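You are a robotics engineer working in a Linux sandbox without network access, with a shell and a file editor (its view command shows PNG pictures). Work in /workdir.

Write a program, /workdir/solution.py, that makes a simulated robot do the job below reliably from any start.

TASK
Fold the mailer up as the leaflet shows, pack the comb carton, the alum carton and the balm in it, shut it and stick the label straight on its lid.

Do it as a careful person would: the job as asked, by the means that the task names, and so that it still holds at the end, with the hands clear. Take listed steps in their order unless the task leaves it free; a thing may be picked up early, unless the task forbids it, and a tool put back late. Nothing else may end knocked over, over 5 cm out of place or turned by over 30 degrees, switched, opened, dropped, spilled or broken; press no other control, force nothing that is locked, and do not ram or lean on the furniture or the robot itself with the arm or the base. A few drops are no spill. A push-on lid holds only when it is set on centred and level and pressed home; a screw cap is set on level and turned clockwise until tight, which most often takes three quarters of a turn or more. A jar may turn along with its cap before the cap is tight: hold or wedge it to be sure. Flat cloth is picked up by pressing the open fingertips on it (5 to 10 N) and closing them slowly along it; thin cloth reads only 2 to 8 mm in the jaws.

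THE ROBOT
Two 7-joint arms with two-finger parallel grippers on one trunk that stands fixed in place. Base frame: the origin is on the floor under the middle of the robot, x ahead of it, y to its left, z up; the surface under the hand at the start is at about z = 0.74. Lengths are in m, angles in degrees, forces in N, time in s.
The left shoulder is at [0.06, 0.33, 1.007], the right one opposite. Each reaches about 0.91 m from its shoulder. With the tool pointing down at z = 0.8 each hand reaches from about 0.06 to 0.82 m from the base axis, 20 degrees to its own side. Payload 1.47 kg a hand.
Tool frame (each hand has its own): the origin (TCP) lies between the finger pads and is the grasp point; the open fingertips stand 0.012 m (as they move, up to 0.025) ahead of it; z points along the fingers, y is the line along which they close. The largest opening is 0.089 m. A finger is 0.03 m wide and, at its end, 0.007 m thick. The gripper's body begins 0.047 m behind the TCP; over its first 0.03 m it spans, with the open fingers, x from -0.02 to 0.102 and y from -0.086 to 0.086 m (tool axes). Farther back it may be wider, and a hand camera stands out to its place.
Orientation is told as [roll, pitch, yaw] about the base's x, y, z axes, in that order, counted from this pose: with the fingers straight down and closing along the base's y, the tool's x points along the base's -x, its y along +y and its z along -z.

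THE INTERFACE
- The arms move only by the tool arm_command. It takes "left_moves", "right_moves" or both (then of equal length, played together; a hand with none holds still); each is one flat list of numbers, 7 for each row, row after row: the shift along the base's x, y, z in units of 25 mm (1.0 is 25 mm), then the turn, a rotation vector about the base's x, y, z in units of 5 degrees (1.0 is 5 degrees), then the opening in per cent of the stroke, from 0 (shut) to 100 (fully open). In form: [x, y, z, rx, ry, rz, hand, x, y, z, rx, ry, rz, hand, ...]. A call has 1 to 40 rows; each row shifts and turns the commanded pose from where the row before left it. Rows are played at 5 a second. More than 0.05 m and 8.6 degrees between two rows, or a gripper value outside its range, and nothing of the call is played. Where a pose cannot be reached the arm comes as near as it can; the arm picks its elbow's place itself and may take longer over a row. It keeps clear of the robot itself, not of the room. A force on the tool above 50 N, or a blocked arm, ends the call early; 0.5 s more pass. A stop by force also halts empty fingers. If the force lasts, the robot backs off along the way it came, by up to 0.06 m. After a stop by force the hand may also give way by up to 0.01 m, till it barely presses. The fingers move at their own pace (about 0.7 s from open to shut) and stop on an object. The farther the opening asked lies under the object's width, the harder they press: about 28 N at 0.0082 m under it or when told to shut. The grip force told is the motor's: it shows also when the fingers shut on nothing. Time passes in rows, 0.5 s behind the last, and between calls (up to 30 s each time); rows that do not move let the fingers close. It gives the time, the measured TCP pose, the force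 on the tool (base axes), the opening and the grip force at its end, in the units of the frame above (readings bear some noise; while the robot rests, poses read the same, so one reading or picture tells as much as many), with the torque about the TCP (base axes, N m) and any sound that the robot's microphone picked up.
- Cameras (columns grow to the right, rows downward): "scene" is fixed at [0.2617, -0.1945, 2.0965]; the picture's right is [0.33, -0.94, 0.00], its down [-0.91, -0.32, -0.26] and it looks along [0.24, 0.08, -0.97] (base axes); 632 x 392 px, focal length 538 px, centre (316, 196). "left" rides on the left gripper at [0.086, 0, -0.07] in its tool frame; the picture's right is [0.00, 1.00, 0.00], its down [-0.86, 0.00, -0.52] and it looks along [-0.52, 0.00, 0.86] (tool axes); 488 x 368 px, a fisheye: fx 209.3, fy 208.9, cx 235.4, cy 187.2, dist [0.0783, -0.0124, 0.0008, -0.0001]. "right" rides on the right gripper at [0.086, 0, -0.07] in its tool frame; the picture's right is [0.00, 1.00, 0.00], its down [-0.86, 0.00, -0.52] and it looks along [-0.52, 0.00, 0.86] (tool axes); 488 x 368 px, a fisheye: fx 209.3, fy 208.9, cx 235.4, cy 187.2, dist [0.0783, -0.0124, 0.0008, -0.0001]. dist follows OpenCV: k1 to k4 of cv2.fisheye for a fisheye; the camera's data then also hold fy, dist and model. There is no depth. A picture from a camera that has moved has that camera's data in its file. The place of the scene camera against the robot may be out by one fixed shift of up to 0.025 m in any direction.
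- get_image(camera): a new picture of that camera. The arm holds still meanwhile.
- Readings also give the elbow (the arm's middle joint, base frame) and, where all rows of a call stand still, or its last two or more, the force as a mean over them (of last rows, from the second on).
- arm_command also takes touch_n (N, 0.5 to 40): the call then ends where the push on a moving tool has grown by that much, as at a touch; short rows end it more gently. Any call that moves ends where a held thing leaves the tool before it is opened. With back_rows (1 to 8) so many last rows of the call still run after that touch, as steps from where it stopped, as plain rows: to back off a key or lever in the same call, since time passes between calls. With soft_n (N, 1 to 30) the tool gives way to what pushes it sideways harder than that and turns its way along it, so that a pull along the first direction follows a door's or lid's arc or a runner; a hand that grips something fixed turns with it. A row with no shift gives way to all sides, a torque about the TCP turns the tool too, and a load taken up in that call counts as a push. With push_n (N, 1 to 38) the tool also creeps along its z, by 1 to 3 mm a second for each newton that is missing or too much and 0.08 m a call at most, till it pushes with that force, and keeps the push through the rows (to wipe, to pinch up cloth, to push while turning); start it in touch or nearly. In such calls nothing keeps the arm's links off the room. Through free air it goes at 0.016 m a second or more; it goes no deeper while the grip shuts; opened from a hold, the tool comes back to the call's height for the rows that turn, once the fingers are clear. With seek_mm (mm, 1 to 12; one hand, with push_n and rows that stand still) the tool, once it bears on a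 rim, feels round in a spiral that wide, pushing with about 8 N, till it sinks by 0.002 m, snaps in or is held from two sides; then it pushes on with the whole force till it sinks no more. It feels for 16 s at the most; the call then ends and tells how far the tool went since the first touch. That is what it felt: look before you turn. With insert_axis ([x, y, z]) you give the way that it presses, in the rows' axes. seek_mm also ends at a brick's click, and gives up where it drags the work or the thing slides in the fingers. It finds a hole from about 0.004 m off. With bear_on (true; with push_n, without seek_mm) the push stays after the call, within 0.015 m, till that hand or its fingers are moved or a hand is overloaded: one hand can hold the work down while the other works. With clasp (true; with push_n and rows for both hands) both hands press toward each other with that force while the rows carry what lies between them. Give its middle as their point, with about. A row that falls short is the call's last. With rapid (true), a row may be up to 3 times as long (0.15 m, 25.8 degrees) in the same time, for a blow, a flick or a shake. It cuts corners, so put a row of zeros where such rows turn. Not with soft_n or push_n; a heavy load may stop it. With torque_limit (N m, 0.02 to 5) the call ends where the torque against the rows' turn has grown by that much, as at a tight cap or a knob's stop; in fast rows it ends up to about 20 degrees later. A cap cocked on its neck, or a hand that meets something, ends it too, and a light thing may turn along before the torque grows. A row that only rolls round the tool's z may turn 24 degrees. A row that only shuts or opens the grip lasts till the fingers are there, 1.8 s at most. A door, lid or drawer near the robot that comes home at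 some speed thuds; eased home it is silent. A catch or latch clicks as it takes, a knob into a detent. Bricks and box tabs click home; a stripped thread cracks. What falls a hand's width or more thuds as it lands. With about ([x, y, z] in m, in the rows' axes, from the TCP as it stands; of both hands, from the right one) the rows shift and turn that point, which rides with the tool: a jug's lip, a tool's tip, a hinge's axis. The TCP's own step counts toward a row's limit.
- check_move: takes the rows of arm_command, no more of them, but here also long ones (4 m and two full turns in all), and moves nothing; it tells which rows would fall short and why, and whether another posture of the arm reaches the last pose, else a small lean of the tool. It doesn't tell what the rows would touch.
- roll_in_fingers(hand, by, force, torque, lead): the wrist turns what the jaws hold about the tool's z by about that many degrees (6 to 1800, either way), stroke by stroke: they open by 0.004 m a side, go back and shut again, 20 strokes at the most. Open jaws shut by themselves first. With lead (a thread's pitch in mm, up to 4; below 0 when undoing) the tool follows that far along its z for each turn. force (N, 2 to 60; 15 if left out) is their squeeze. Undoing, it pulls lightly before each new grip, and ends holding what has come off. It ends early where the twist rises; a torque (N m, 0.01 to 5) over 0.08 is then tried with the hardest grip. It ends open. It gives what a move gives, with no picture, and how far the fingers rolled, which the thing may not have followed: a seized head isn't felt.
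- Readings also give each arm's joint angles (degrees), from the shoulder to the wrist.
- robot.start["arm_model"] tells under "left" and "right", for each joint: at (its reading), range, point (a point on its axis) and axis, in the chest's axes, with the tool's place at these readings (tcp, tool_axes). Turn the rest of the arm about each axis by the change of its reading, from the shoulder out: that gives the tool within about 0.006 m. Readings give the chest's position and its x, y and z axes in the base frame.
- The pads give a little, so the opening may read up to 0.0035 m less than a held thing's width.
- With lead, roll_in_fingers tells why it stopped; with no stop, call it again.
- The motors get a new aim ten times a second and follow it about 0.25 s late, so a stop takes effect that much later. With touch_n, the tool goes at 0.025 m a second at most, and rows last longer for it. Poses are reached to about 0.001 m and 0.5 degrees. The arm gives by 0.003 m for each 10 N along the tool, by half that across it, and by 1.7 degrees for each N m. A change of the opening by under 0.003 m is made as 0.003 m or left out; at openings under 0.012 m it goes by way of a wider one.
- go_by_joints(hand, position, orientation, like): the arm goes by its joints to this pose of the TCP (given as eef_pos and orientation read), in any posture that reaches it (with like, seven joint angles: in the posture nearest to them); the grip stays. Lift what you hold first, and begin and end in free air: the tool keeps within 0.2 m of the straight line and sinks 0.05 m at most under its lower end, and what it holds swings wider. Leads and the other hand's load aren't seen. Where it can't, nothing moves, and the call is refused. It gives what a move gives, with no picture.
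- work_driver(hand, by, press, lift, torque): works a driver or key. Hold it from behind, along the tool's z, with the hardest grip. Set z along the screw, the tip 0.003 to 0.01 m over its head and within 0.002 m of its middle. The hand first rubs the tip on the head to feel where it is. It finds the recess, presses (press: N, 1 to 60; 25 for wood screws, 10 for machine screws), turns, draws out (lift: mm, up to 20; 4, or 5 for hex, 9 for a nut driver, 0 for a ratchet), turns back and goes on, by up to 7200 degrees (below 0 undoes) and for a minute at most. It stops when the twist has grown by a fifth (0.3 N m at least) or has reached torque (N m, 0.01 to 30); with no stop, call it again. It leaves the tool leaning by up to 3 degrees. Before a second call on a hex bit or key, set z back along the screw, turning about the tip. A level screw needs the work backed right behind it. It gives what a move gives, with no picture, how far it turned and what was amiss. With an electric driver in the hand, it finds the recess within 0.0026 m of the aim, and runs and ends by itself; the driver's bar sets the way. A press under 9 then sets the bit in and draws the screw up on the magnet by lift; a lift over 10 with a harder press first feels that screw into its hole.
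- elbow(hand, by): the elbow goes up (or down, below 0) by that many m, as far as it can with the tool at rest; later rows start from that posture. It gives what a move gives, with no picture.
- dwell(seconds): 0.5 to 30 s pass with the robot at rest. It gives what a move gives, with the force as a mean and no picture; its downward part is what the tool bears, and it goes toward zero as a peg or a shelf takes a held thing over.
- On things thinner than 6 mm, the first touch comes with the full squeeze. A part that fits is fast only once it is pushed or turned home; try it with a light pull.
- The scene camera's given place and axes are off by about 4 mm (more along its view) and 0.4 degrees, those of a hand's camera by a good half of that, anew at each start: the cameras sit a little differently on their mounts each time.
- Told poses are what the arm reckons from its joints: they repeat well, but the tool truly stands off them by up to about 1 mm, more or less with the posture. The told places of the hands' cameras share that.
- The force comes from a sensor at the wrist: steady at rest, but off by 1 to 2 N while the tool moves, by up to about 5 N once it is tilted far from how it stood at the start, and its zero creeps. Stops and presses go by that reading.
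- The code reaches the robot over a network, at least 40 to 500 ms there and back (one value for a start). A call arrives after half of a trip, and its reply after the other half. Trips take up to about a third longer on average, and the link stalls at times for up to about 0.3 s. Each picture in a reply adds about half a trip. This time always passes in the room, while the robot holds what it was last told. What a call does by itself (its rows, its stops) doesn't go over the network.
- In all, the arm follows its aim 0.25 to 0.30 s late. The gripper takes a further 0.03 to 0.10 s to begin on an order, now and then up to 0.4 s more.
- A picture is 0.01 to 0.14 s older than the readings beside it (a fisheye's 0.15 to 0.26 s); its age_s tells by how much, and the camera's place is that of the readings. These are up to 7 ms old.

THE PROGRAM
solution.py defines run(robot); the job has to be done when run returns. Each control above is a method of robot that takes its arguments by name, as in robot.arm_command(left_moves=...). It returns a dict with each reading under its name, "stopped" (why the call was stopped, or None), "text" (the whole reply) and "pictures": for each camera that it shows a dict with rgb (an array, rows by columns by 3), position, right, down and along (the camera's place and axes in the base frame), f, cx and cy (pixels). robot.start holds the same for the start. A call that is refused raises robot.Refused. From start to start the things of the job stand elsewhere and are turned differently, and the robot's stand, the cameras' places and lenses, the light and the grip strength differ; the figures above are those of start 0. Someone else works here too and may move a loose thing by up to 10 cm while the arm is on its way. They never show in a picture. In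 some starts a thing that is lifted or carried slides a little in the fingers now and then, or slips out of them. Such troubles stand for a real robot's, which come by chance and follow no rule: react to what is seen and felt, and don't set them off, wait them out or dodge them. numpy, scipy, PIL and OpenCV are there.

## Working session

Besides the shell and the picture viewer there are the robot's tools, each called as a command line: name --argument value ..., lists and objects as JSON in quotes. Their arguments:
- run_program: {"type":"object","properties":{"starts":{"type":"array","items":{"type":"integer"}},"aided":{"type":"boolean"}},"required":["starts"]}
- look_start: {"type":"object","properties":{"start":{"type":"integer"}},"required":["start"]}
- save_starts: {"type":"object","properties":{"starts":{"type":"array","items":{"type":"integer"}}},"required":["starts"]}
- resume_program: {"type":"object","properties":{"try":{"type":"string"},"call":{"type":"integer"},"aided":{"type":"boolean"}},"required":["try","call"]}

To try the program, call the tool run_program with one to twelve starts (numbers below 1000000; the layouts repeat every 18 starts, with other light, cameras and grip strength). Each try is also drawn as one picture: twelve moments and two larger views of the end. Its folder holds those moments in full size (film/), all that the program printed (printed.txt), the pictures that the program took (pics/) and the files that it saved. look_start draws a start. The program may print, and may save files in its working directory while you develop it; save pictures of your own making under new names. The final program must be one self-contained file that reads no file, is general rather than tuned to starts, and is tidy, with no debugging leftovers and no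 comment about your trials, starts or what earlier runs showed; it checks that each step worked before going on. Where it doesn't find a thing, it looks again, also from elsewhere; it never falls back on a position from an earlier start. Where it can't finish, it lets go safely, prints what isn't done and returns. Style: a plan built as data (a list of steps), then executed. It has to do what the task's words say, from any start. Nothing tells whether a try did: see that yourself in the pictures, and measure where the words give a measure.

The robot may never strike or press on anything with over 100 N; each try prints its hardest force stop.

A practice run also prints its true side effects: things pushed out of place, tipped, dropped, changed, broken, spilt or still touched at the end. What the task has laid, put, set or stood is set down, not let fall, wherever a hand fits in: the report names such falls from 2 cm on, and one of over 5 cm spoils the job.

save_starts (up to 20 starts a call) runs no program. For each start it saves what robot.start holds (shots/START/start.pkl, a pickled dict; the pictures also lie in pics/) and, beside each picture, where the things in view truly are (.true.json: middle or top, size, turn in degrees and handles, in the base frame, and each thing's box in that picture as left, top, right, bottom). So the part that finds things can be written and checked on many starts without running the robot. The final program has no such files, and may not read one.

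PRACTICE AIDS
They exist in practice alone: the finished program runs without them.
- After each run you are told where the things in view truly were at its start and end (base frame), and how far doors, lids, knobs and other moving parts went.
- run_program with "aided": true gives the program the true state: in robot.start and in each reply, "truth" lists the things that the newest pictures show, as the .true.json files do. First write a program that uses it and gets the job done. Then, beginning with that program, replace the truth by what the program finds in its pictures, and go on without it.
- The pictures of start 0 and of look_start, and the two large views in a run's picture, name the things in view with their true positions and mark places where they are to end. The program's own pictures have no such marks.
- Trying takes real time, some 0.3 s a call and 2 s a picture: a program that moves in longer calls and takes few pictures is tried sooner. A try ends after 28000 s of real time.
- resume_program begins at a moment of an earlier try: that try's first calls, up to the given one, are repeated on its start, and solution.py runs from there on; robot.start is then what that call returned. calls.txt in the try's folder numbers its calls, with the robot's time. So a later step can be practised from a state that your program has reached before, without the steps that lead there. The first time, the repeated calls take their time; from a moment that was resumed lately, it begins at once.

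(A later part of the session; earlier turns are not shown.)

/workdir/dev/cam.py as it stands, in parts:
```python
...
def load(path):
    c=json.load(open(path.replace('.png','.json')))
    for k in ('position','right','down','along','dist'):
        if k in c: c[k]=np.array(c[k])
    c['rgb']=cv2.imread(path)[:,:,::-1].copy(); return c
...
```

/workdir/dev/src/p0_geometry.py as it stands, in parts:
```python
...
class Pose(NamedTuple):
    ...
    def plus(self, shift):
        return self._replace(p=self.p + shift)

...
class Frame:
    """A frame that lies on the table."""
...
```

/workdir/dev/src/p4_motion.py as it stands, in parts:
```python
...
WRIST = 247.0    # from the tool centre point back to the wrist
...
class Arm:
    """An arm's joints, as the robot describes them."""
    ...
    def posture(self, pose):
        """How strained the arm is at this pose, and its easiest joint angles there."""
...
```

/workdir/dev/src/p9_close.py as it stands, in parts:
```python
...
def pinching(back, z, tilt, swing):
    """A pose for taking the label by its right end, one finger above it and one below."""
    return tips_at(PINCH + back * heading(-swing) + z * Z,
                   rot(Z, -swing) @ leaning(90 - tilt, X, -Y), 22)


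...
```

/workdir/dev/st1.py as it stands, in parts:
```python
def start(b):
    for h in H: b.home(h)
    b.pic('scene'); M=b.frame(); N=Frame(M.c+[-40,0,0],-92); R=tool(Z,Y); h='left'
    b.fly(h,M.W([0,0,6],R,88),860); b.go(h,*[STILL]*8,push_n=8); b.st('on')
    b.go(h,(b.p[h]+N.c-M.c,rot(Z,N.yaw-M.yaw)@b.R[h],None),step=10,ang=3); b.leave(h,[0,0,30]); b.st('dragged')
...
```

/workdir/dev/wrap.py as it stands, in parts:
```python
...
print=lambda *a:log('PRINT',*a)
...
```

View /workdir/runs/067_start39/film.png

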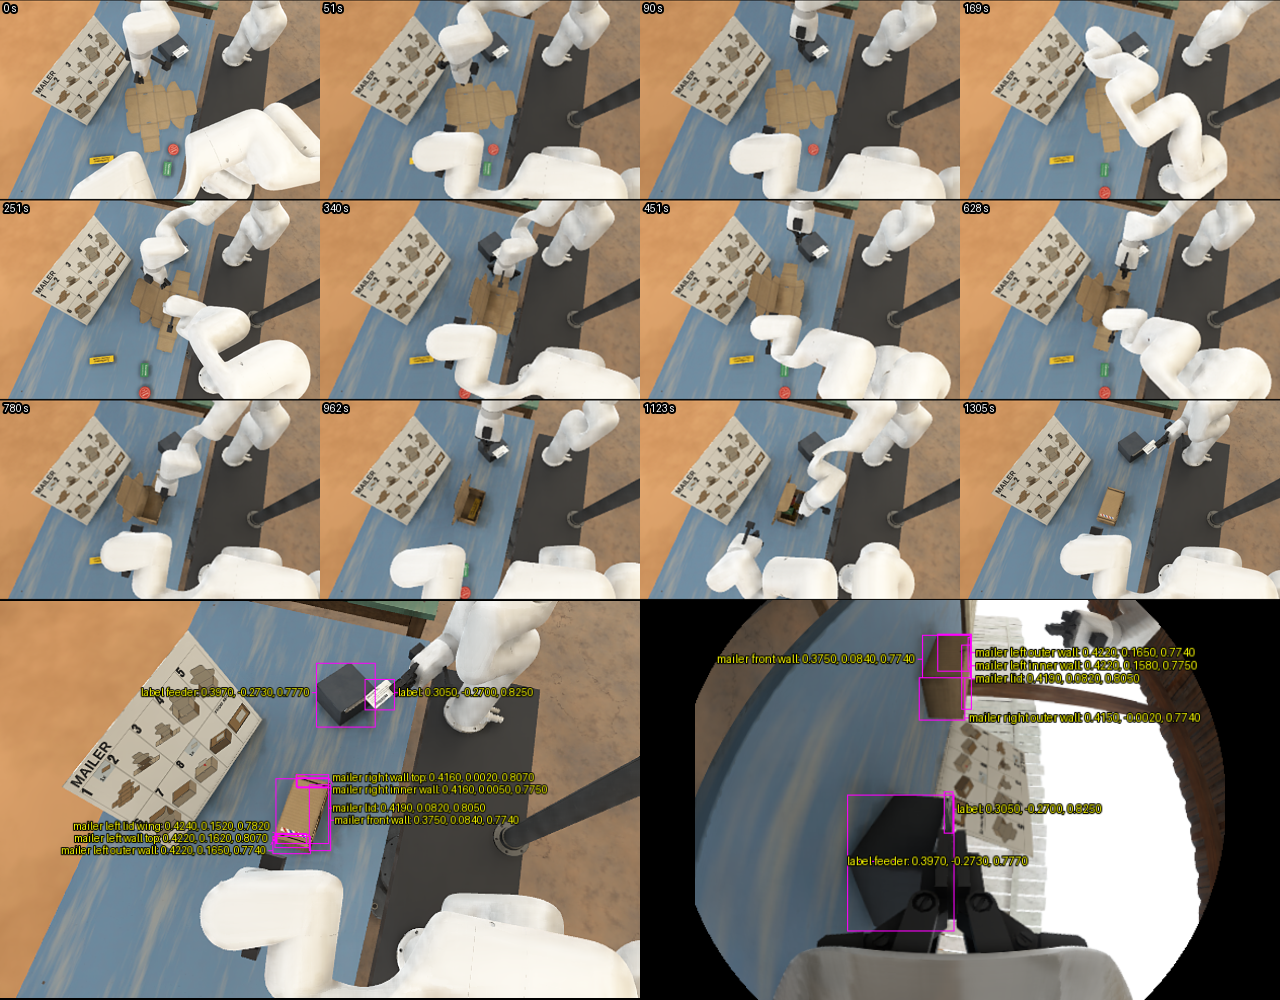

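```bash
cd /workdir/dev && cat src/p9_close.py; tail -60 ../runs/067_start39/log.txt | cut -c1-260
```

```text
# ---------------------------------------------------------------- shutting and labelling

def crease_flap(job):
    """Grip the flap from the left and roll the wrist about its crease."""
    hand, crease = job.hands[LEFT], Crease((-54, FLOOR_V, 150.1), Z, -Y)

    def on_flap(angle, w=0.0, out=0.0):
        return tips_at(crease.at(angle, 40, 0) - out * X, tool(-X, -crease.along(angle)), w)

    first = max(0, job.mailer.get("flap", 0))
    if first > 50:
        return
    job.stand_off(LEFT)
    job.press_wall(RIGHT, "side")
    aside = job.box(tips_at((-200, 0, 230), leaning(30, -X, -X), 40))
    job.fly(LEFT, aside)
    hand.go(job.box(on_flap(first, 40, 96)), job.box(on_flap(first, 40)))
    hand.grip(0)
    need(1 < hand.pose.w < 5, "the fingers missed the flap")
    trace(job, hand, on_flap, [*span(first, 128, 8), 128, *span(128, 70, 8)])
    hand.grip(40)
    hand.go(job.box(on_flap(70, 40, 96)), aside.opened(0))
    job.expect({"flap": 66})
    job.look("flap")
    need(job.mailer["flap"] > 50, "the flap sprang back")


def crease_wing(job, s):
    """Sweep a wing forward, then pinch it flat against the lid."""
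    hand, R = job.hands[s], slanted(s, 38, 0, -s * X)
    crease = Crease((s * 72.2, FLOOR_V, 106), s * X, -Y)

    def behind_wing(angle):
        if angle <= 60:
            return blade(R, crease.at(angle, ramp(angle, (0, 48), (60, 41))) - 2 * Z, crease.inward(angle))
        spot = crease.at(angle, ramp(angle, (60, 40), (110, 36), (150, 30)))
        finger = ramp(angle, (60, 7), (100, 0))
        w = max(0, ramp(angle, (150, 48), (180, 45)) - spot[1] - finger)
        return tips_at(spot, R, w, (15, -np.sign(R[1, 1]) * (w / 2 + finger), 0))

    job.stand_off(s)
    job.press_wall(-s, "front")
    job.fly(s, job.box(behind_wing(-20).plus((s * 70, 8, 30))))
    job.look()
    hand.go(job.box(behind_wing(-20).plus(8 * Y)))
    trace(job, hand, behind_wing, [*span(-20, 60, 10), 60, 61, 61, *span(61, 175, 8), 175])
    hand.grip(0)
    pinched = hand.pose.w
    tr('wing', pinched)
    trace(job, hand, behind_wing, span(170, 66, 12))
    hand.shift(job.box.R @ (s * 70, 0, 30))
    need(5 < pinched < 13, "the wing did not come to lie on the lid")
    job.expect({("wing", s): 102})


def shut_lid(job):
    """Bring the lid down between the open fingers, the front one keeping the flap bent in."""
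    s = LEFT if job.mailer["y"] > 0 else RIGHT
    hand, lid = job.hands[s], Crease((s * 10, 42, 65.5), Z, -Y)

    def astride(angle, bend=124):
        flap = Crease(lid.at(angle, 83.5, 0), lid.along(angle), lid.inward(angle))
        lean, normal = ramp(angle, (0, -18), (58, 18)), lid.inward(angle)
        across, w = np.array([0, cos(lean), sin(lean)]), 36 + ramp(bend, (90, 12), (122, 0))
        reach = 38 if bend <= 110 else min(
            40, (lid.at(angle, 0) - flap.at(bend, 0) - 36 * across) @ normal / (flap.along(bend) @ normal))
        return tips_at(flap.at(bend, reach) + across * w / 2, leaning(lean, -Y, s * X), w)

    def on_lid(angle):
        lean, w = ramp(angle, (59, 18), (76, 0)), ramp(angle, (59, 36), (76, 66))
        return tips_at(lid.at(angle, 44) - w / 2 * np.array([0, cos(lean), sin(lean)]),
                       leaning(lean, -Y, s * X), w)

    job.stand_off(s)
    job.press_wall(-s, "side")
    if job.mailer["lid"] < 60:
        job.fly(s, job.box(astride(0, 60).plus(25 * Z)))
        job.look()
        trace(job, hand, lambda bend: astride(0, bend), [*span(60, 124), 124])
        trace(job, hand, astride, span(0, 59, 3))
        pk('59')
        trace(job, hand, on_lid, [*span(61, 90, 2.2), 90])
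        pk('90')
        hand.shift(25 * Z, step=5)
        hand.go(job.box(tips_at((0, -25, 90), tool(Z, s * X))))
    else:
        job.fly(s, job.box(tips_at((0, -25, 130), tool(Z, s * X))))
    press_lid(job, hand, (0, -25), tool(Z, s * X), 10)
    gap = job.box.local(hand.tips())[2] - LID_TOP
    tr('gap', round(gap, 1))
    hand.shift(20 * Z)
    job.expect({"lid": 91, "flap": 88})
    job.stand_off(*SIDES)
    job.look("lid")
    need(gap < 5 and job.mailer["lid"] > 80, "the lid is not quite shut")


def press_lid(job, hand, spot, R, force):
    """Press on a spot of the lid with the shut fingers."""
    hand.go(*(job.box(tips_at((*spot, LID_TOP + z), R)) for z in (18, 2)), step=10)
    hand.bear(force)


LABEL_U = 19.0                       # where the label's middle goes on the lid
PINCH = np.array([25.0, -18.0, 0])   # where the fingertips hold it, in its own frame
HOVER = LID_TOP + 60                 # the height at which they carry it
FRONTWARD = heading(-68)             # where the camera of the hand that presses it is


def pinching(back, z, tilt, swing):
    """A pose for taking the label by its right end, one finger above it and one below."""
    return tips_at(PINCH + back * heading(-swing) + z * Z,
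                   rot(Z, -swing) @ leaning(90 - tilt, X, -Y), 22)


def label_place(job):
    return Frame(*job.box.point(LABEL_U * X)[:2], job.box.yaw)


def label_on_lid(job):
    """The label's frame, if the latest pictures show it lying on the lid."""
    return find_label(job.views, label_place(job), 36, 45, LID_TOP)


def take_label(job):
    """Pinch the label's overhang, draw it off the feeder and bring it over the lid."""
    hand, feeder = job.hands[RIGHT], job.feeder

    def strain(grasp):
        return max(1.3, *(hand.arm.posture(feeder(pinching(back, 78, *grasp)))[0] for back in (0, 35)))

    grasp = min(((20, 0), (8, 0), (4, -5), (20, 15), (20, 30), (20, 45)), key=strain)
    tr('label grasp', *grasp)
    over_lid = label_place(job)(pinching(0, HOVER, 25, grasp[1]))
    beside = tips_at(feeder.point(PINCH + (35, -40, HOVER)), over_lid.R, over_lid.w)
    job.fly(RIGHT, beside)
    hand.go(feeder(pinching(35, 83, *grasp)), feeder(pinching(23, 78, *grasp)))
    hand.go(feeder(pinching(0, 76.5, *grasp)), step=10)
    hand.grip(0)
    job.lifted.add("label")
    hand.shift(feeder.R @ (0, -15, 5), step=3)
    hand.shift(feeder.R @ (0, -25, 10), step=5)
    hand.carries = over_lid.opened(0)
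    hand.go(beside.opened(0), hand.carries, step=25, turn=5)


def align_label(job):
    """Turn and shift the held label until it hangs squarely over its place."""
    hand = job.hands[RIGHT]
    job.fly(LEFT, job.box(tips_at((-30, -20, 190), leaning(30, -X, FRONTWARD))))
    for _ in range(4):
        job.look()
        level = job.views[0].swung(Crease(hand.tips(), hand.aim.R[:, 2] * (1, 1, 0)), 28)
        held = find_label([level], label_place(job), 24, 50, hand.tips()[2] - TABLE)
        need(held, "the label is not seen in the fingers")
        tr('held', _r(label_place(job).local(held.origin), 1), round(held.yaw - job.box.yaw, 1))
        pk('held')
        aligned = label_place(job)(held.relative(hand.aim))
        settled = not hand.strayed_from(aligned, 6, 4)
        hand.go(aligned, step=10, turn=4)
        if settled:
            return
    raise Trouble("the label keeps sliding in the fingers")


def lay_label(job):
    """Lay the label's far end on the lid, press it there and let go."""
    hand, presser, R = job.hands[RIGHT], job.hands[LEFT], leaning(11, -X, FRONTWARD)
    if "label" in job.lifted and label_on_lid(job):
        return
    x, y, _ = job.feeder.origin
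    job.fly(RIGHT, tips_at((np.clip(x, 380, 560), y + 70, TABLE + 190), tool(Z, -Y)))
    feeder = find_feeder(job.photograph(RIGHT), x, y, 110)
    if feeder or not hand.carries:
        job.feeder = feeder or seek_feeder(job)
        take_label(job)
    else:
        job.fly(RIGHT, hand.carries)
    align_label(job)
    presser.go(job.box(tips_at((-48, 0, 90), R)))
    press_lid(job, presser, (-48, 0), R, 8)
    aligned, ahead, hand.carries = hand.aim, unit(hand.aim.R[:, 2] * (1, 1, 0)), None
    hand.go(*[aligned.plus(8 * ahead - 22 * Z)] * 2, step=10)
    pk('over')
    hand.go(*(aligned.plus(lead * ahead - drop * Z) for lead, drop in ((8, 28), (3.5, 38), (0.5, 48.5))),
            step=3)
    presser.shift(20 * Z)
    press_lid(job, presser, (-2, 0), R, 6)
    pk('pressed')
    hand.go(*[hand.aim.plus(2 * Z).opened(6)] * 3)
    hand.shift(2 * Z - 30 * ahead, step=3)
    hand.shift(job.box.R @ (60, 0, 50))
    presser.shift(20 * Z)


def press_label(job):
    """Press the whole label down, and see that it lies straight."""
    hand = job.hands[LEFT]
    job.stand_off(RIGHT)
    if job.box.local(hand.tips())[2] > 120:
        job.fly(LEFT, job.box(tips_at((0, 0, 100), tool(Z, FRONTWARD))))
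    for u, v in ((0, 0), (17, 0), (31, 8), (31, -8), (-31, 0)):
        press_lid(job, hand, (LABEL_U + u, v), tool(Z, FRONTWARD), 6)
        hand.shift(20 * Z)
    job.stand_off(LEFT)
    job.look()
    label = label_on_lid(job)
    need(label, "the label is not on the lid")
    tr('stuck', _r(job.box.local(label.origin), 1), round(label.yaw - job.box.yaw, 1))
    need(abs(wrap(label.yaw - job.box.yaw)) < 8, "the label lies askew")


  601 inbox balm 0.68  [418,80,-93] err [2.1,-0.8,-0.3]
  601 <17 pack @579 [418,80,-93] err [2.1,-0.8,-0.3]
  610 look 172/0 [417,83,-93] err [0.6,1.6,0.2]
  619 look 139/0 [417,83,-93] err [0.6,1.9,0.4]
  630 look 145/0 [417,83,-93] err [0.3,2.3,0.3] tf=63/64
  630 <18 crease_flap @601 [417,83,-93] err [0.3,2.3,0.3]
  641 look 192/0 [419,82,-92] err [2.4,1.4,0.8]
  649 look 153/0 [420,83,-92] err [2.7,0.6,0.9]
  654 look 134/0 [419,83,-92] err [2.4,0.6,0.6]
  657 wing 6.7 L[-4,-2,2] R[3,-1,20] [419,83,-92] err [2.4,0.6,0.6] llw=172/0
  659 <19 crease_wing @630 [419,83,-92] err [2.4,0.6,0.6] l=-1/3 llw=94/102
   stop 660 stopped in row 1 (right hand): the held thing left the tool; the commanded pose is now the
  688 wing 6.7 L[-3,-2,23] R[3,-1,0] [418,82,-92] err [0.1,0.7,0.8] rlw=172/0
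  690 <20 crease_wing @659 [418,82,-92] err [0.1,0.7,0.8] rlw=95/102
   stop 691 stopped in row 1 (left hand): the held thing left the tool; the commanded pose is now the 
  702 look 145/0 [419,83,-93] err [0.7,2.0,0.2]
   720 PK 59 bw=91 l=54 tf=120 llw=94 rlw=95 off [1,0,0] L[-0.8,-1.4,5.4] R[1.1,-1.2,16.1]
   722 PK 90 bw=91 l=86 tf=93 llw=94 rlw=95 off [1,0,0] L[0.1,1.9,3.4] R[1.4,-1.3,15.9]
  728 gap -1.9 L[-3,-3,8] R[2,0,16] [419,83,-92] err [-0.1,1.3,-0.3] l=92/-3 tf=88/61
  740 <21 shut_lid @690 [419,83,-92] err [0.3,1.0,-0.1]
  found label [2,0,0]
  744 label grasp 8 0  [419,83,-92] err [0.3,1.0,-0.1]
  NEED 751 a hand fell short of its pose < shift:738 go:735 move:667 play:685
     l [400,280,1012] [0,-15,-90] F [0,0,0] w 0.0 q [-2,-27,1,136,16,72,83]
     r [294,-256,825] [82,0,-36] F [0,0,0] w 0.4 q [-43,12,-6,174,78,82,85]
     ["right hand out of reach, approached as far as the arm can: row 1 (row 1: the arm would meet the robot's body; short by 0.004 m and 0.0 degrees)"]
PRINT Trying to lay the label on the lid: a hand fell short of its pose.
  NEED 753 a hand fell short of its pose < fly:793 go:735 move:667 play:685
     l [400,280,1012] [0,-15,-90] F [0,0,0] w 0.0 q [-2,-27,1,136,16,72,83]
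     r [262,-298,835] [82,0,-36] F [0,0,0] w 0.4 q [-50,9,-16,172,60,84,88]
     ["right hand out of reach, approached as far as the arm can: row 1 (row 1: the arm would meet the robot's body; short by 0.026 m and 0.0 degrees)"]
  NEED 757 a hand fell short of its pose < fly:793 go:735 move:667 play:685
     l [400,280,1012] [0,-15,-90] F [0,0,0] w 0.0 q [-2,-27,1,136,16,72,83]
     r [263,-298,835] [82,0,-36] F [0,0,0] w 0.4 q [-50,9,-16,172,60,84,88]
     ["right hand out of reach, approached as far as the arm can: row 1 (row 1: the arm would meet the robot's body; short by 0.028 m and 0.0 degrees)"]
PRINT Trying to lay the label on the lid: a hand fell short of its pose.
  NEED 758 a hand fell short of its pose < shift:738 go:735 move:667 play:685
     l [400,280,1012] [0,-15,-90] F [0,0,0] w 0.0 q [-2,-27,1,136,16,72,83]
     r [263,-298,835] [82,0,-36] F [0,0,0] w 0.4 q [-50,9,-16,172,60,84,88]
     ["right hand out of reach, approached as far as the arm can: row 1 (row 1: the arm would meet the robot's body; short by 0.03 m and 0.0 degrees)"]
  NEED 759 a hand fell short of its pose < fly:793 go:735 move:667 play:685
     l [400,280,1012] [0,-15,-90] F [0,0,0] w 0.0 q [-2,-27,1,136,16,72,83]
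     r [262,-298,835] [82,0,-36] F [0,0,0] w 0.4 q [-50,9,-16,172,60,84,88]
     ["right hand out of reach, approached as far as the arm can: row 1 (row 1: the arm would meet the robot's body; short by 0.028 m and 0.0 degrees)"]
  NEED 763 a hand fell short of its pose < fly:793 go:735 move:667 play:685
     l [400,280,1012] [0,-15,-90] F [0,0,0] w 0.0 q [-2,-27,1,136,16,72,83]
     r [263,-298,835] [82,0,-36] F [0,0,0] w 0.4 q [-50,9,-16,172,60,84,88]
     ["right hand out of reach, approached as far as the arm can: row 1 (row 1: the arm would meet the robot's body; short by 0.028 m and 0.0 degrees)"]
PRINT Trying to lay the label on the lid: a hand fell short of its pose.
  NEED 764 a hand fell short of its pose < shift:738 go:735 move:667 play:685
     l [400,280,1012] [0,-15,-90] F [0,0,0] w 0.0 q [-2,-27,1,136,16,72,83]
     r [262,-298,835] [82,0,-36] F [0,0,0] w 0.4 q [-50,9,-16,172,60,84,88]
     ["right hand out of reach, approached as far as the arm can: row 1 (row 1: the arm would meet the robot's body; short by 0.03 m and 0.0 degrees)"]
  NEED 765 a hand fell short of its pose < fly:793 go:735 move:667 play:685
     l [400,280,1012] [0,-15,-90] F [0,0,0] w 0.0 q [-2,-27,1,136,16,72,83]
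     r [263,-298,835] [82,0,-36] F [0,0,0] w 0.4 q [-50,9,-16,172,60,84,88]
     ["right hand out of reach, approached as far as the arm can: row 1 (row 1: the arm would meet the robot's body; short by 0.028 m and 0.0 degrees)"]
  768 <22 lay_label @740 [420,83,-92] err [0.8,1.1,0.1]
FAILED 22 lay the label on the lid
wall 22:18 23:06 cpu 155
```

```bash
cd /workdir/dev && cat src/p4_motion.py src/p5_job.py
```

```text
# ---------------------------------------------------------------- motion

FULL_OPENING = 88.8
WRIST = 247.0    # from the tool centre point back to the wrist
GIVE = 0.3       # mm by which an arm yields to each newton


def row(start, end):
    """The row of arm_command that leads from one pose to the next."""
    shift, spin = between(start, end)
    return [*shift / 25, *spin / 5, min(100, 100 * end.w / FULL_OPENING)]


class Arm:
    """An arm's joints, as the robot describes them."""

    def __init__(self, model, chest):
        self.at, self.limits = np.array(model["at"]), np.transpose(model["range"])
        self.joints = list(zip(1000 * np.add(chest, model["point"]), model["axis"]))
        self.tool = Pose(1000 * np.add(chest, model["tcp"]), np.transpose(model["tool_axes"]), 0)
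        self.shoulder = self.joints[0][0]

    def pose_at(self, angles):
        p, R, w = self.tool
        for (point, axis), angle in reversed(list(zip(self.joints, angles - self.at))):
            turn = rot(axis, angle)
            p, R = point + turn @ (p - point), turn @ R
        return Pose(p, R, w)

    def direction(self, pose):
        """The bearing of the wrist from the shoulder."""
        return bearing(pose.p - WRIST * pose.R[:, 2] - self.shoulder)

    def posture(self, pose):
        """How strained the arm is at this pose, and its easiest joint angles there."""
        easy = np.array([self.direction(pose) * self.joints[0][1][2], 10, 0, 110, 0, 60, 0])
        limits = self.limits + [[10], [-10]]

        def errors(angles):
            shift, spin = between(self.pose_at(angles), pose)
            return [*shift, *4 * spin, *(angles - easy) * [8, 1, 8, 1, 2, 2, 1] / 200]

        tries = [least_squares(errors, np.clip([*easy[:6], roll], *limits), bounds=limits, ftol=1e-3)
                 for roll in (-120, 0, 120)]
        best = min(tries, key=lambda result: result.cost)
        return np.linalg.norm(best.fun), best.x


class Rig:
    """The robot's two arms, and the latest of each of its readings."""

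    def __init__(self, robot):
        self.robot, self.reply = robot, robot.start
        self.hands = [Hand(self, side) for side in SIDES]
        self.clicks = 0    # how many have been heard

    def call(self, control, **arguments):
        try:
            reply = getattr(self.robot, control)(**arguments)
        except self.robot.Refused as refusal:
            raise Trouble(f"{control} was refused: {refusal}") from refusal
        self.reply = {**self.reply, **reply}
        self.clicks += "click" in str(reply.get("heard"))

    def move(self, paths, step=40.0, turn=8.0, **options):
        """Take each hand through its list of poses in straight rows, and see that they arrive."""
        waypoints = [[hand.aim for hand in paths]]
        for goals in zip(*paths.values()):
            legs = [(aim, goal, between(aim, goal)) for aim, goal in zip(waypoints[-1], goals)]
            count = max(1, *(int(np.ceil(max(np.linalg.norm(shift) / step,
                                             np.linalg.norm(spin) / turn)))
                             for _, _, (shift, spin) in legs))
            waypoints += [[Pose(aim.p + part * shift, turned(part * spin) @ aim.R, goal.w)
                           for aim, goal, (shift, spin) in legs]
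                          for part in np.arange(1, count + 1) / count]
        del waypoints[0]
        while waypoints:
            del waypoints[:self.play(dict(zip(paths, zip(*waypoints[:40]))), options)]

    def play(self, paths, options):
        """Play one row for each pose; tell how many of them are done with (None: the whole move)."""
        self.call("arm_command", **options, **{
            f"{hand.name}_moves": np.ravel([row(*leg) for leg in zip((hand.aim, *path), path)]).tolist()
            for hand, path in paths.items()})
        stop, text = self.reply["stopped"] or "", self.reply["text"]
        astray = "out of reach" in text and any(hand.strayed_from(path[-1]) for hand, path in paths.items())
        holders = {hand: [hand.aim] for hand in self.hands if hand.holds and hand not in paths}
        for hand, path in paths.items():
            hand.aim = path[-1]
        if stop or astray or "push_n" in options:
            for hand in self.hands if stop else paths:
                hand.resync()
        parted, touched = "left the tool" in stop, "as was asked" in stop
        need(not (parted and any(hand.carries for hand in paths)), "the load slipped from the fingers")
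        need(parted or touched or not stop, stop)
        need(stop or not astray, "a hand fell short of its pose")
        if stop and holders:    # a stop takes the push off both hands
            self.move(holders)
        return int(re.search(r"row (\d+)", stop)[1]) if parted else None if touched else len(path)


def clearance(pose, points):
    """How far a hand that comes along its fingers to this pose stays from the points."""
    x, y, z = ((points - pose.p) @ pose.R - fingers_ahead(pose.w) * Z).T
    parts = ((-15, 15, pose.w / 2 + 11, 0),         # fingers: from x, to x, half width, depth
             (-18, 18, 50 + 0.38 * pose.w, 50),     # their linkage
             (-28, 112, 52, 62), (-57, 0, 30, 105))    # the body and what it bears
    return min(np.max([x0 - x, x - x1, abs(y) - half, z + depth], 0).min()
               for x0, x1, half, depth in parts)


class Hand:
    def __init__(self, rig, side):
        self.rig, self.side, self.name = rig, side, "left" if side == LEFT else "right"
        self.arm = Arm(rig.robot.start["arm_model"][self.name], rig.reply["chest position"])
        self.aim = self.pose            # the pose last asked for
        self.zero = np.zeros(3)         # the force reading in free air
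        self.holds = None               # how or where it keeps the mailer in place
        self.carries = None             # while it carries a thing: the pose to take that back to

    def reading(self, name):
        return np.array(self.rig.reply[f"{self.name}_{name}"], float)

    @property
    def pose(self):
        R = Rotation.from_euler("xyz", self.reading("orientation"), degrees=True).as_matrix()
        opening = min(FULL_OPENING, 1000 * self.reading("opening"))
        return Pose(1000 * self.reading("eef_pos"), R @ DOWN, opening)

    @property
    def force(self):
        return self.reading("contact_force") - self.zero

    def tips(self, spot=(0, 0, 0)):
        p, R, w = self.pose
        return p + R @ (np.asarray(spot) + fingers_ahead(w) * Z)

    def resync(self):
        self.aim = self.pose.opened(self.aim.w)

    def strayed_from(self, pose, distance=10, angle=4):
        shift, spin = between(self.pose, pose)
        return np.linalg.norm(shift) > distance or np.linalg.norm(spin) > angle

    def go(self, *poses, **options):
        self.rig.move({self: poses}, **options)

    def shift(self, shift, **options):
        self.go(self.aim.plus(shift), **options)

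    def withdraw(self, distance):
        self.shift(-distance * self.aim.R[:, 2])

    def grip(self, w):
        self.go(self.aim.opened(w))

    def push(self, force, direction, *poses, **options):
        """Push with this force, at rest or on the way through the poses."""
        self.go(*(poses or [self.aim] * 7), insert_axis=list(map(float, direction)),
                push_n=float(np.clip(force - self.zero @ direction, 1, 38)), **options)

    def ease_off(self, shift):
        """Leave a push, during which the arm's true aim has crept on."""
        self.shift(shift, step=np.linalg.norm(shift) / 3)
        self.resync()

    def bear(self, force):
        """Sink until the fingers press straight down with this force."""
        lowest = self.aim.p[2] - GIVE * force - 10
        for _ in range(8):
            excess = self.force - force * Z
            excess[:2] *= np.linalg.norm(excess[:2]) > 4
            if np.linalg.norm(excess) < 1 + force / 10 or self.aim.p[2] < lowest:
                break
            self.shift(np.clip(GIVE * excess, -7, 7))
        need(self.force[2] > force / 2, "the fingers found nothing to press on")

    def lean_and_twist(self, pose):
        """The tool's lean from upright, and the bearing of its camera as the wrist can reach it."""
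        back, arm = -pose.R[:, 2], self.arm.direction(pose)
        lean = unit(np.cross(Z, back)) * np.degrees(np.arccos(np.clip(back[2], -1, 1)))
        return lean, arm + wrap(bearing(turned(-lean) @ pose.R[:, 0]) - arm)

    def crossing(self, goal):
        """Poses that lead straight to the goal, with the wrist turning the way it can."""
        (lean0, twist0), (lean1, twist1) = map(self.lean_and_twist, (self.aim, goal))
        return [Pose(self.aim.p + part * (goal.p - self.aim.p),
                     turned(lean0 + part * (lean1 - lean0))
                     @ tool(Z, heading(twist0 + part * (twist1 - twist0))), goal.w)
                for part in np.linspace(0, 1, int(abs(twist1 - twist0) / 30) + 2)[1:]]

    def swing_to(self, pose):
        """Go by the joints, which leaves the arm in an easy posture."""
        self.rig.call("go_by_joints", hand=self.name, position=(pose.p / 1000).tolist(),
                      orientation=Rotation.from_matrix(pose.R @ DOWN).as_euler("xyz", True).tolist(),
                      like=self.arm.posture(pose)[1].tolist())
        self.resync()
        need(not self.rig.reply["stopped"], self.rig.reply["stopped"])

    def fly(self, goal, height):
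        """Go to a pose in free air by way of this height above the table."""
        first, last = (pose.plus(Z * max(0, TABLE + height - pose.p[2])) for pose in (self.aim, goal))
        if self.strayed_from(first):
            self.go(first)
        try:
            self.swing_to(last)
        except Trouble:    # from an upright tool, the wrist can bend any way
            self.go(*self.crossing(last._replace(R=turned(-self.lean_and_twist(last)[0]) @ last.R)))
            try:
                self.swing_to(last)
            except Trouble:
                self.go(last)
        self.go(goal)
        self.zero = self.reading("contact_force")
# ---------------------------------------------------------------- the workplace

SQUARE = -90.0              # the mailer's yaw when its front wall faces the robot
SIDE_RESTS = (0, 50, 90)    # a side wall lies flat, has sprung back or is locked


class Job:
    """The hands, the cameras and all that has been seen so far."""

    def __init__(self, robot):
        self.rig = Rig(robot)
        self.hands = dict(zip(SIDES, self.rig.hands))
        self.cameras = {hand.name: Camera(robot.start["pictures"][hand.name]["rgb"])
                        for hand in self.hands.values()}
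        self.mailer = {}      # its state, as last seen
        self.folds = {}       # the angles that its creased panels are expected at
        self.room = None
        self.goods = {}       # the frame of each good that is not packed yet
        self.feeder = None    # the frame of the label on its feeder
        self.lifted = set()   # the names of the things that have been on their way to the box
        self.clicks = {}      # how many had been heard when the work on each side began
        self.views = []

    @property
    def place(self):
        return np.array([self.mailer[name] for name in ("x", "y", "yaw")])

    @property
    def box(self):
        return Frame(*self.place)

    def photograph(self, *sides):
        self.rig.call("dwell", seconds=0.5)
        self.views = []
        for side in sides or SIDES:
            name = self.hands[side].name
            self.rig.call("get_image", camera=name)
            self.views.append(View(self.rig.reply["pictures"][name], self.cameras[name]))
        return self.views

    def expect(self, folds):
        self.folds.update(folds)
        self.mailer.update(folds)

    def look(self, *unsure):
        """Find the mailer's place and folds anew; the unsure panels may be at any angle."""
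        views = self.photograph()
        slack = {"x": 4, "y": 4, "yaw": 2, "lid": 2, **dict.fromkeys([*self.folds, *unsure], 4)}

        def merit(state):
            confirmed, denied = agreement(MAILER, state, views)
            surprises = [abs(state.get(name, 0) - expected.get(name, 0)) for name in unsure]
            return confirmed - 2 * denied - np.minimum(surprises, 24).sum() / 3

        for radius, turn, step in ((0, 0, 0), (24, 8, 3), (120, 30, 8), (240, 180, 14)):
            expected = {**self.mailer, **self.folds}
            guesses = [search(MAILER, expected, views, radius, turn, step) if radius else expected]
            for name in unsure:
                angles = SIDE_RESTS if "outer" in name else range(-25, 91, 5)
                guesses.append(max(({**guesses[-1], name: angle} for angle in angles), key=merit))
            state = max((fit(MAILER, guess, views, slack)[0] for guess in guesses), key=merit)
            confirmed, denied = agreement(MAILER, state, views)
            if confirmed > 30 + 4 * denied:
                self.mailer = state
                self.folds.update({name: state[name] for name in unsure})
                return
        raise Trouble("the mailer does not look as expected")

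    def sight_goods(self):
        """Note where the latest pictures show the goods, and tell which ones they show."""
        seen = {good: find_good(good, self.views, self.room) for good in self.goods}
        seen = {good: frame for good, frame in seen.items() if frame}
        self.goods.update(seen)
        return seen

    def fly(self, side, pose):
        """Take a hand over everything on the table to a pose given in the base frame."""
        top = MAILER.points(self.mailer)[:, 2].max() - TABLE
        self.let_go(side)
        self.hands[side].fly(pose, max(top, FEEDER_TOP) + 75)

    def stand_off(self, *sides, away=190):
        """Lift hands clear of the mailer, to where their cameras see it."""
        for s in sides:
            spot = (max(self.mailer["x"] - 20, 400), self.mailer["y"] - away * s, TABLE + 250)
            pose = tips_at(spot, leaning(15, -s * Y, -s * Y))
            if self.hands[s].strayed_from(pose):
                self.fly(s, pose)

    def let_go(self, side):
        hand = self.hands[side]
        if hand.holds == "grip":
            hand.grip(40)
            self.expect({"front": 90 if self.folds.get(("outer", LEFT), 0) > 70 else 74})
        elif hand.holds == "astride":
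            hand.grip(FULL_OPENING)
        elif hand.holds:
            hand.shift((hand.pose.p[2] - hand.aim.p[2] + 35 - fingers_ahead(hand.aim.w)) * Z)
            hand.grip(0)
        if hand.holds:
            hand.holds = None
            hand.withdraw(80)

    def press_down(self, s, u, v, w, force, look=True):
        """Pin the mailer to the table with the fingertips of hand s."""
        hand, R = self.hands[s], leaning(12, s * X, s * X)

        def above(z, opening=0):
            return self.box(tips_at((u, v, CARD + z), R, opening, (15, 0, 0)))

        self.fly(s, above(85))
        if look:
            self.look()
        hand.go(above(85), above(9))
        hand.go(above(6, w), above(1.5, w))
        hand.holds = "floor"
        hand.bear(force)

    def grip_front_wall(self, s, u):
        """Hold the mailer by its front wall with hand s, its floor lightly on the table."""
        hand = self.hands[s]
        if hand.holds == "grip":
            return

        def at(v, z, w):
            return self.box(tips_at((s * u, v - FLOOR_V, z), leaning(15, s * X, s * X), w))

        self.fly(s, at(-6, 85, 44))
        self.look("front")
        hand.go(at(-6, 75, 44), at(-6, 30, 44))
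        hand.go(at(0, 30, 14))
        hand.holds = "grip"
        hand.grip(0)
        need(1 < hand.pose.w < 5, "the fingers missed the front wall")
        hand.bear(4)
        self.expect({"front": 90})
        self.look()

    def press_wall(self, s, wall):
        """Pin the box to the table by the top edge of its "front" wall or of its "side" wall s."""
        hand = self.hands[s]
        spot, out, lean, w, force = {
            "side": ((s * 84.7, -20, WALL_TOP), s * X, 18, 16, 18),
            "front": ((0, -FLOOR_V - CARD / 2, WALL_TOP), -Y, 16, 40, 25)}[wall]
        if hand.holds == wall:
            return

        def above(z, aside=0):
            return self.box(tips_at(spot + z * Z + aside * out, leaning(lean, out, out), w, (-6, 0, 0)))

        self.fly(s, above(50, 30))
        self.look()
        hand.go(above(12), above(2))
        hand.holds = wall
        hand.bear(force)
        self.look()
```

```bash
cd /workdir/dev && cat > s/t.py <<'EOF'
from dv import *
import pickle
st=pickle.load(open('/workdir/shots/3/start.pkl','rb'))
arm=Arm(st['arm_model']['right'], st['chest position'])
print(arm.limits, arm.shoulder)
for (x,y,yaw) in [(348,-236,-127),(482,-306,-127),(419,-225,-103),(326,-299,-97),(284,-361,-81),(335,-263,-84),(317,-242,-68),(324,-238,-73)]:
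    f=Frame(x,y,yaw)
    print(x,y,yaw)
    for g in ((20, 0), (8, 0), (4, -5),(0,-5)):
        out=[]
        for back,pull,lift,turn in ((35,0,5,0),(23,0,0,0),(0,0,0,0),(0,15,5,0),(0,40,15,0),(0,15,5,4),(0,40,15,12)):
            P=f(pinching(back,78+lift,g[0],g[1]-turn).plus(-pull*Y))
            s,q=arm.posture(P)
            d=np.linalg.norm(P.p-WRIST*P.R[:,2]-arm.shoulder)
            out.append(f"{s:.1f}/{d:.0f}/{q[3]:.0f}/{q[5]:.0f}")
        print('  ',g,*out)
EOF
./py s/t.py; grep -h "label grasp" ../runs/067_*/log.txt ../runs/063_*/log.txt | cut -c1-40; cat src/p0_geometry.py
```

```text
[[-175. -116. -175.   -3. -175.  -95. -175.]
 [ 175.  118.  175.  181.  175.  178.  175.]] [  60.1 -330.  1006.9]
348 -236 -127
   (20, 0) 16.8/192/171/142 20.0/191/171/126 25.4/185/171/104 34.9/170/171/115 49.9/145/171/141 24.6/185/171/118 19.0/189/171/141
   (8, 0) 0.9/228/171/80 0.9/227/171/80 1.9/222/171/84 9.1/208/171/118 22.0/184/171/140 2.5/221/171/86 2.0/222/171/85
   (4, -5) 0.8/259/164/84 0.9/258/165/83 0.9/251/166/83 0.9/237/168/83 4.5/213/171/122 0.9/250/166/84 0.9/251/166/85
   (0, -5) 0.8/272/162/86 0.9/271/162/86 0.9/265/163/86 0.9/251/166/86 0.9/228/170/85 0.9/263/163/86 0.9/264/163/87
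482 -306 -127
   (20, 0) 1.0/321/152/72 1.0/321/152/71 1.1/319/152/69 1.1/304/155/69 1.1/277/160/70 1.0/321/152/71 1.0/328/151/74
   (8, 0) 1.0/342/148/83 1.0/343/148/83 1.0/341/148/82 1.0/325/151/82 1.0/298/156/82 1.0/342/148/83 1.0/349/147/85
   (4, -5) 1.0/374/142/88 1.0/374/142/88 1.0/370/142/87 1.0/355/145/87 1.0/328/151/87 1.0/371/142/88 0.9/377/141/90
   (0, -5) 1.0/383/140/92 1.0/383/140/91 1.0/379/140/91 1.0/364/143/91 1.0/337/149/90 1.0/380/140/91 0.9/386/139/93
419 -225 -103
   (20, 0) 0.9/347/148/78 0.9/344/148/76 0.9/337/150/75 0.9/322/153/75 0.9/297/157/76 0.9/338/149/77 0.9/344/148/80
   (8, 0) 0.9/371/142/87 0.9/368/143/86 0.9/361/144/85 0.9/346/147/85 0.9/321/152/85 0.9/362/144/86 0.9/367/143/89
   (4, -5) 0.9/401/136/92 0.9/398/137/91 0.9/389/138/90 0.9/374/141/90 0.9/349/146/90 0.9/390/138/91 0.8/394/137/94
   (0, -5) 0.9/410/134/96 0.9/407/134/95 0.9/398/136/94 0.9/383/139/93 0.9/358/144/93 0.9/398/136/95 0.9/402/135/97
326 -299 -97
   (20, 0) 0.7/361/145/85 0.7/354/146/84 0.8/339/149/82 0.7/327/152/83 0.7/308/155/84 0.7/340/149/84 0.7/341/148/87
   (8, 0) 0.7/388/138/93 0.7/382/140/92 0.8/367/143/90 0.7/356/145/90 0.7/336/149/91 0.7/367/143/92 0.7/369/142/94
   (4, -5) 0.8/413/132/98 0.8/407/134/96 0.8/392/137/95 0.7/379/140/94 0.7/359/144/95 0.7/391/137/96 0.7/390/137/98
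   (0, -5) 0.8/422/130/101 0.8/416/132/99 0.8/401/135/97 0.8/389/137/97 0.7/368/141/97 0.8/400/135/98 0.7/399/135/101
284 -361 -81
   (20, 0) 0.7/439/127/95 0.7/430/130/94 0.7/410/134/92 0.7/402/135/92 0.7/389/138/93 0.7/410/134/93 0.6/409/133/96
   (8, 0) 0.7/466/120/104 0.7/457/122/102 0.7/438/127/100 0.7/430/128/100 0.7/416/131/101 0.7/437/126/101 0.7/436/126/104
   (4, -5) 0.8/484/114/109 0.7/476/117/107 0.7/457/122/104 0.7/448/123/104 0.7/433/126/105 0.7/455/122/106 0.7/451/122/108
   (0, -5) 0.8/492/112/112 0.8/483/114/110 0.8/465/119/107 0.7/455/121/107 0.7/441/124/107 0.7/463/119/108 0.7/458/120/110
335 -263 -84
   (20, 0) 0.7/393/138/87 0.7/386/140/86 0.8/370/143/84 0.7/358/145/85 0.7/339/149/86 0.7/370/143/86 0.7/372/142/89
   (8, 0) 0.8/419/132/96 0.8/412/133/94 0.8/397/137/93 0.8/385/139/93 0.7/366/143/93 0.8/397/136/94 0.7/399/135/97
   (4, -5) 0.8/443/126/101 0.8/436/127/99 0.8/421/131/97 0.8/409/133/97 0.7/388/137/97 0.8/420/131/99 0.7/419/130/101
   (0, -5) 0.8/451/123/104 0.8/445/125/102 0.8/429/129/100 0.8/417/131/100 0.8/397/135/100 0.8/428/129/101 0.8/427/128/104
317 -242 -68
   (20, 0) 0.7/426/131/91 0.7/418/133/90 0.7/401/137/88 0.7/390/139/88 0.7/373/142/90 0.7/401/136/90 0.7/402/135/93
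   (8, 0) 0.8/451/124/100 0.8/444/126/99 0.8/427/130/97 0.7/417/132/97 0.7/399/135/97 0.7/427/129/98 0.7/428/129/101
   (4, -5) 0.8/474/118/105 0.8/466/120/104 0.8/449/124/101 0.8/438/126/101 0.7/420/130/102 0.8/448/124/103 0.7/446/124/105
   (0, -5) 0.8/481/116/108 0.8/474/118/107 0.8/457/122/104 0.8/446/124/104 0.8/428/128/104 0.8/456/122/106 0.8/454/121/108
324 -238 -73
   (20, 0) 0.7/412/134/89 0.7/404/136/88 0.7/388/139/86 0.7/376/142/87 0.7/358/145/88 0.7/388/139/88 0.7/389/138/91
   (8, 0) 0.8/437/127/98 0.8/430/129/97 0.8/414/133/95 0.7/403/135/95 0.7/385/138/95 0.7/414/132/96 0.7/415/132/99
   (4, -5) 0.8/461/121/103 0.8/454/123/102 0.8/437/127/100 0.8/425/129/99 0.7/406/133/100 0.8/436/127/101 0.7/435/127/103
   (0, -5) 0.8/468/119/106 0.8/461/121/105 0.8/445/125/102 0.8/434/127/102 0.8/414/131/102 0.8/444/125/104 0.8/443/124/106
  767 label grasp 20 30  [470,5,-91] err
  725 label grasp 20 0  [399,95,-90] err
  744 label grasp 8 0  [419,83,-92] err 
  790 label grasp 20 0  [501,98,-92] err
  849 label grasp 20 0  [415,-2,-92] err
  788 label grasp 20 0  [406,58,-94] err
  723 label grasp 20 0  [397,103,-92] er
  785 label grasp 20 0  [483,80,-92] err
  745 label grasp 20 15  [470,2,-91] err
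  759 label grasp 20 30  [469,-3,-92] er
  786 label grasp 20 0  [472,114,-95] er
  711 label grasp 20 0  [471,4,-93] err 
  819 label grasp 20 30  [487,10,-94] er
  763 label grasp 8 0  [424,81,-97] err 
  775 label grasp 8 0  [424,81,-97] err 
  787 label grasp 8 0  [424,81,-97] err 
  748 label grasp 20 0  [482,11,-97] err
  734 label grasp 20 0  [466,-9,-98] err
  825 label grasp 20 0  [407,35,-97] err
  734 label grasp 20 0  [479,13,-98] err
  740 label grasp 20 0  [479,78,-93] err
  736 label grasp 20 0  [458,6,-94] err 
"""Fold a flat mailer into a box, pack three goods in it, shut it and label it.

Lengths are in mm and angles in degrees. The mailer's own frame has its origin on
the table under the middle of its floor: u runs to the right along the walls, v
toward the lid and z up. A side is -1 (left) or +1 (right), for hands and panels.
"""
import re
from contextlib import suppress
from copy import copy
from typing import Callable, NamedTuple

import cv2
import numpy as np
from scipy.optimize import least_squares
from scipy.spatial.transform import Rotation

LEFT, RIGHT = SIDES = (-1, 1)
X, Y, Z = np.eye(3)
TABLE = 740.0                        # height of the table in the base frame
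CARD = 3.0                           # thickness of the mailer's board
FLOOR_V = 43.5                       # half depth of its floor
WALL_TOP = 68.2                      # height of its double side walls
LID_TOP = 66.5                       # and of its shut lid
DOWN = np.diag([-1.0, 1.0, -1.0])    # tool axes at orientation [0, 0, 0]


class Trouble(Exception):
    """Something did not go as planned; the step may be tried again."""


def need(condition, complaint):
    if not condition:
        raise Trouble(complaint)


# ---------------------------------------------------------------- geometry

def sin(angle):
    return np.sin(np.radians(angle))


def cos(angle):
    return np.cos(np.radians(angle))


def wrap(angle):
    return (angle + 180) % 360 - 180


def bearing(vector):
    return np.degrees(np.arctan2(vector[1], vector[0]))


def heading(angle):
    return np.array([cos(angle), sin(angle), 0.0])


def unit(vector):
    vector = np.asarray(vector, float)
    return vector / np.maximum(np.linalg.norm(vector, axis=-1, keepdims=True), 1e-12)


def rot(axis, angle):
    x, y, z = unit(axis)
    k = np.array([[0, -z, y], [z, 0, -x], [-y, x, 0]])
    return np.eye(3) + sin(angle) * k + (1 - cos(angle)) * k @ k


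def turned(spin):
    return rot(spin, np.linalg.norm(spin))


def span(first, last, step=5):
    return np.linspace(first, last, int(abs(last - first) / step) + 2)


def ramp(x, *knots):
    """Piecewise linear function through the (x, y) knots."""
    return np.interp(x, *zip(*knots))


class Pose(NamedTuple):
    """A hand's tool centre point, its axes (as columns) and its opening."""
    p: np.ndarray
    R: np.ndarray
    w: float

    def plus(self, shift):
        return self._replace(p=self.p + shift)

    def opened(self, w):
        return self._replace(w=w)


def between(start, end):
    """The shift and the rotation vector that lead from one pose to another."""
    return end.p - start.p, Rotation.from_matrix(end.R @ start.R.T).as_rotvec(degrees=True)


class Frame:
    """A frame that lies on the table."""

    def __init__(self, x, y, yaw):
        self.origin, self.yaw, self.R = np.array([x, y, TABLE]), yaw, rot(Z, yaw)

    def point(self, local):
        return self.origin + np.asarray(local, float) @ self.R.T

    def local(self, point):
        return (point - self.origin) @ self.R

    def __call__(self, pose):
        return Pose(self.point(pose.p), self.R @ pose.R, pose.w)

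    def relative(self, pose):
        return Pose(self.local(pose.p), self.R.T @ pose.R, pose.w)


class Crease:
    """A fold line through `origin`; its panel runs `out` at angle 0 and folds toward `up`."""

    def __init__(self, origin, out, up=Z):
        self.origin, self.out, self.up = np.array(origin, float), unit(out), unit(up)
        self.axis = np.cross(self.out, self.up)

    def along(self, angle):
        return cos(angle) * self.out + sin(angle) * self.up

    def inward(self, angle):
        return cos(angle) * self.up - sin(angle) * self.out

    def at(self, angle, radius, outside=CARD / 2):
        """A point beside the panel, on its outer face unless told otherwise."""
        return self.origin + radius * self.along(angle) - outside * self.inward(angle)

    def swing(self, angle, point):
        return self.origin + rot(self.axis, angle) @ (point - self.origin)

    def carry(self, angle, pose):
        return Pose(self.swing(angle, pose.p), rot(self.axis, angle) @ pose.R, pose.w)


def tool(back, camera):
    """Tool axes from the direction fingertips-to-wrist and the side that the camera is on."""
    z = -unit(back)
    x = unit(camera - z * (z @ camera))
    return np.array([x, np.cross(z, x), z]).T


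def leaning(angle, toward, camera):
    return tool(cos(angle) * Z + sin(angle) * toward, camera)


def slanted(side, outward, frontward, camera):
    """A tool whose wrist lies out to one side of the mailer and toward its front."""
    return turned([frontward, side * outward, 0]) @ tool(Z, camera)


def fingers_ahead(w):
    """How far the fingertips stand ahead of the tool centre point at this opening."""
    return np.sqrt(55 ** 2 - (w / 2 - 9) ** 2) - 29.9


def tips_at(point, R, w=0.0, spot=(0, 0, 0)):
    """The pose that puts a spot of the fingertips (tool axes, from their middle) at a point."""
    return Pose(np.asarray(point, float) - R @ (np.asarray(spot) + fingers_ahead(w) * Z), R, w)


def leading_corner(R, w, direction):
    """The spot of the fingertips that comes first when they move in this direction."""
    return np.clip(30 * (direction @ R), -1, 1) * [15, w / 2 + 7, 0]


def blade(R, point, normal):
    """The pose in which the shut fingers just touch a plane from behind."""
    corners = np.array([[x, y, z] for x in (-15, 15)
                        for y, z in ((-7, 0), (7, 0), (-13, -11), (13, -11))])
    return tips_at(point - normal * (corners @ R.T @ normal).max(), R)
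```

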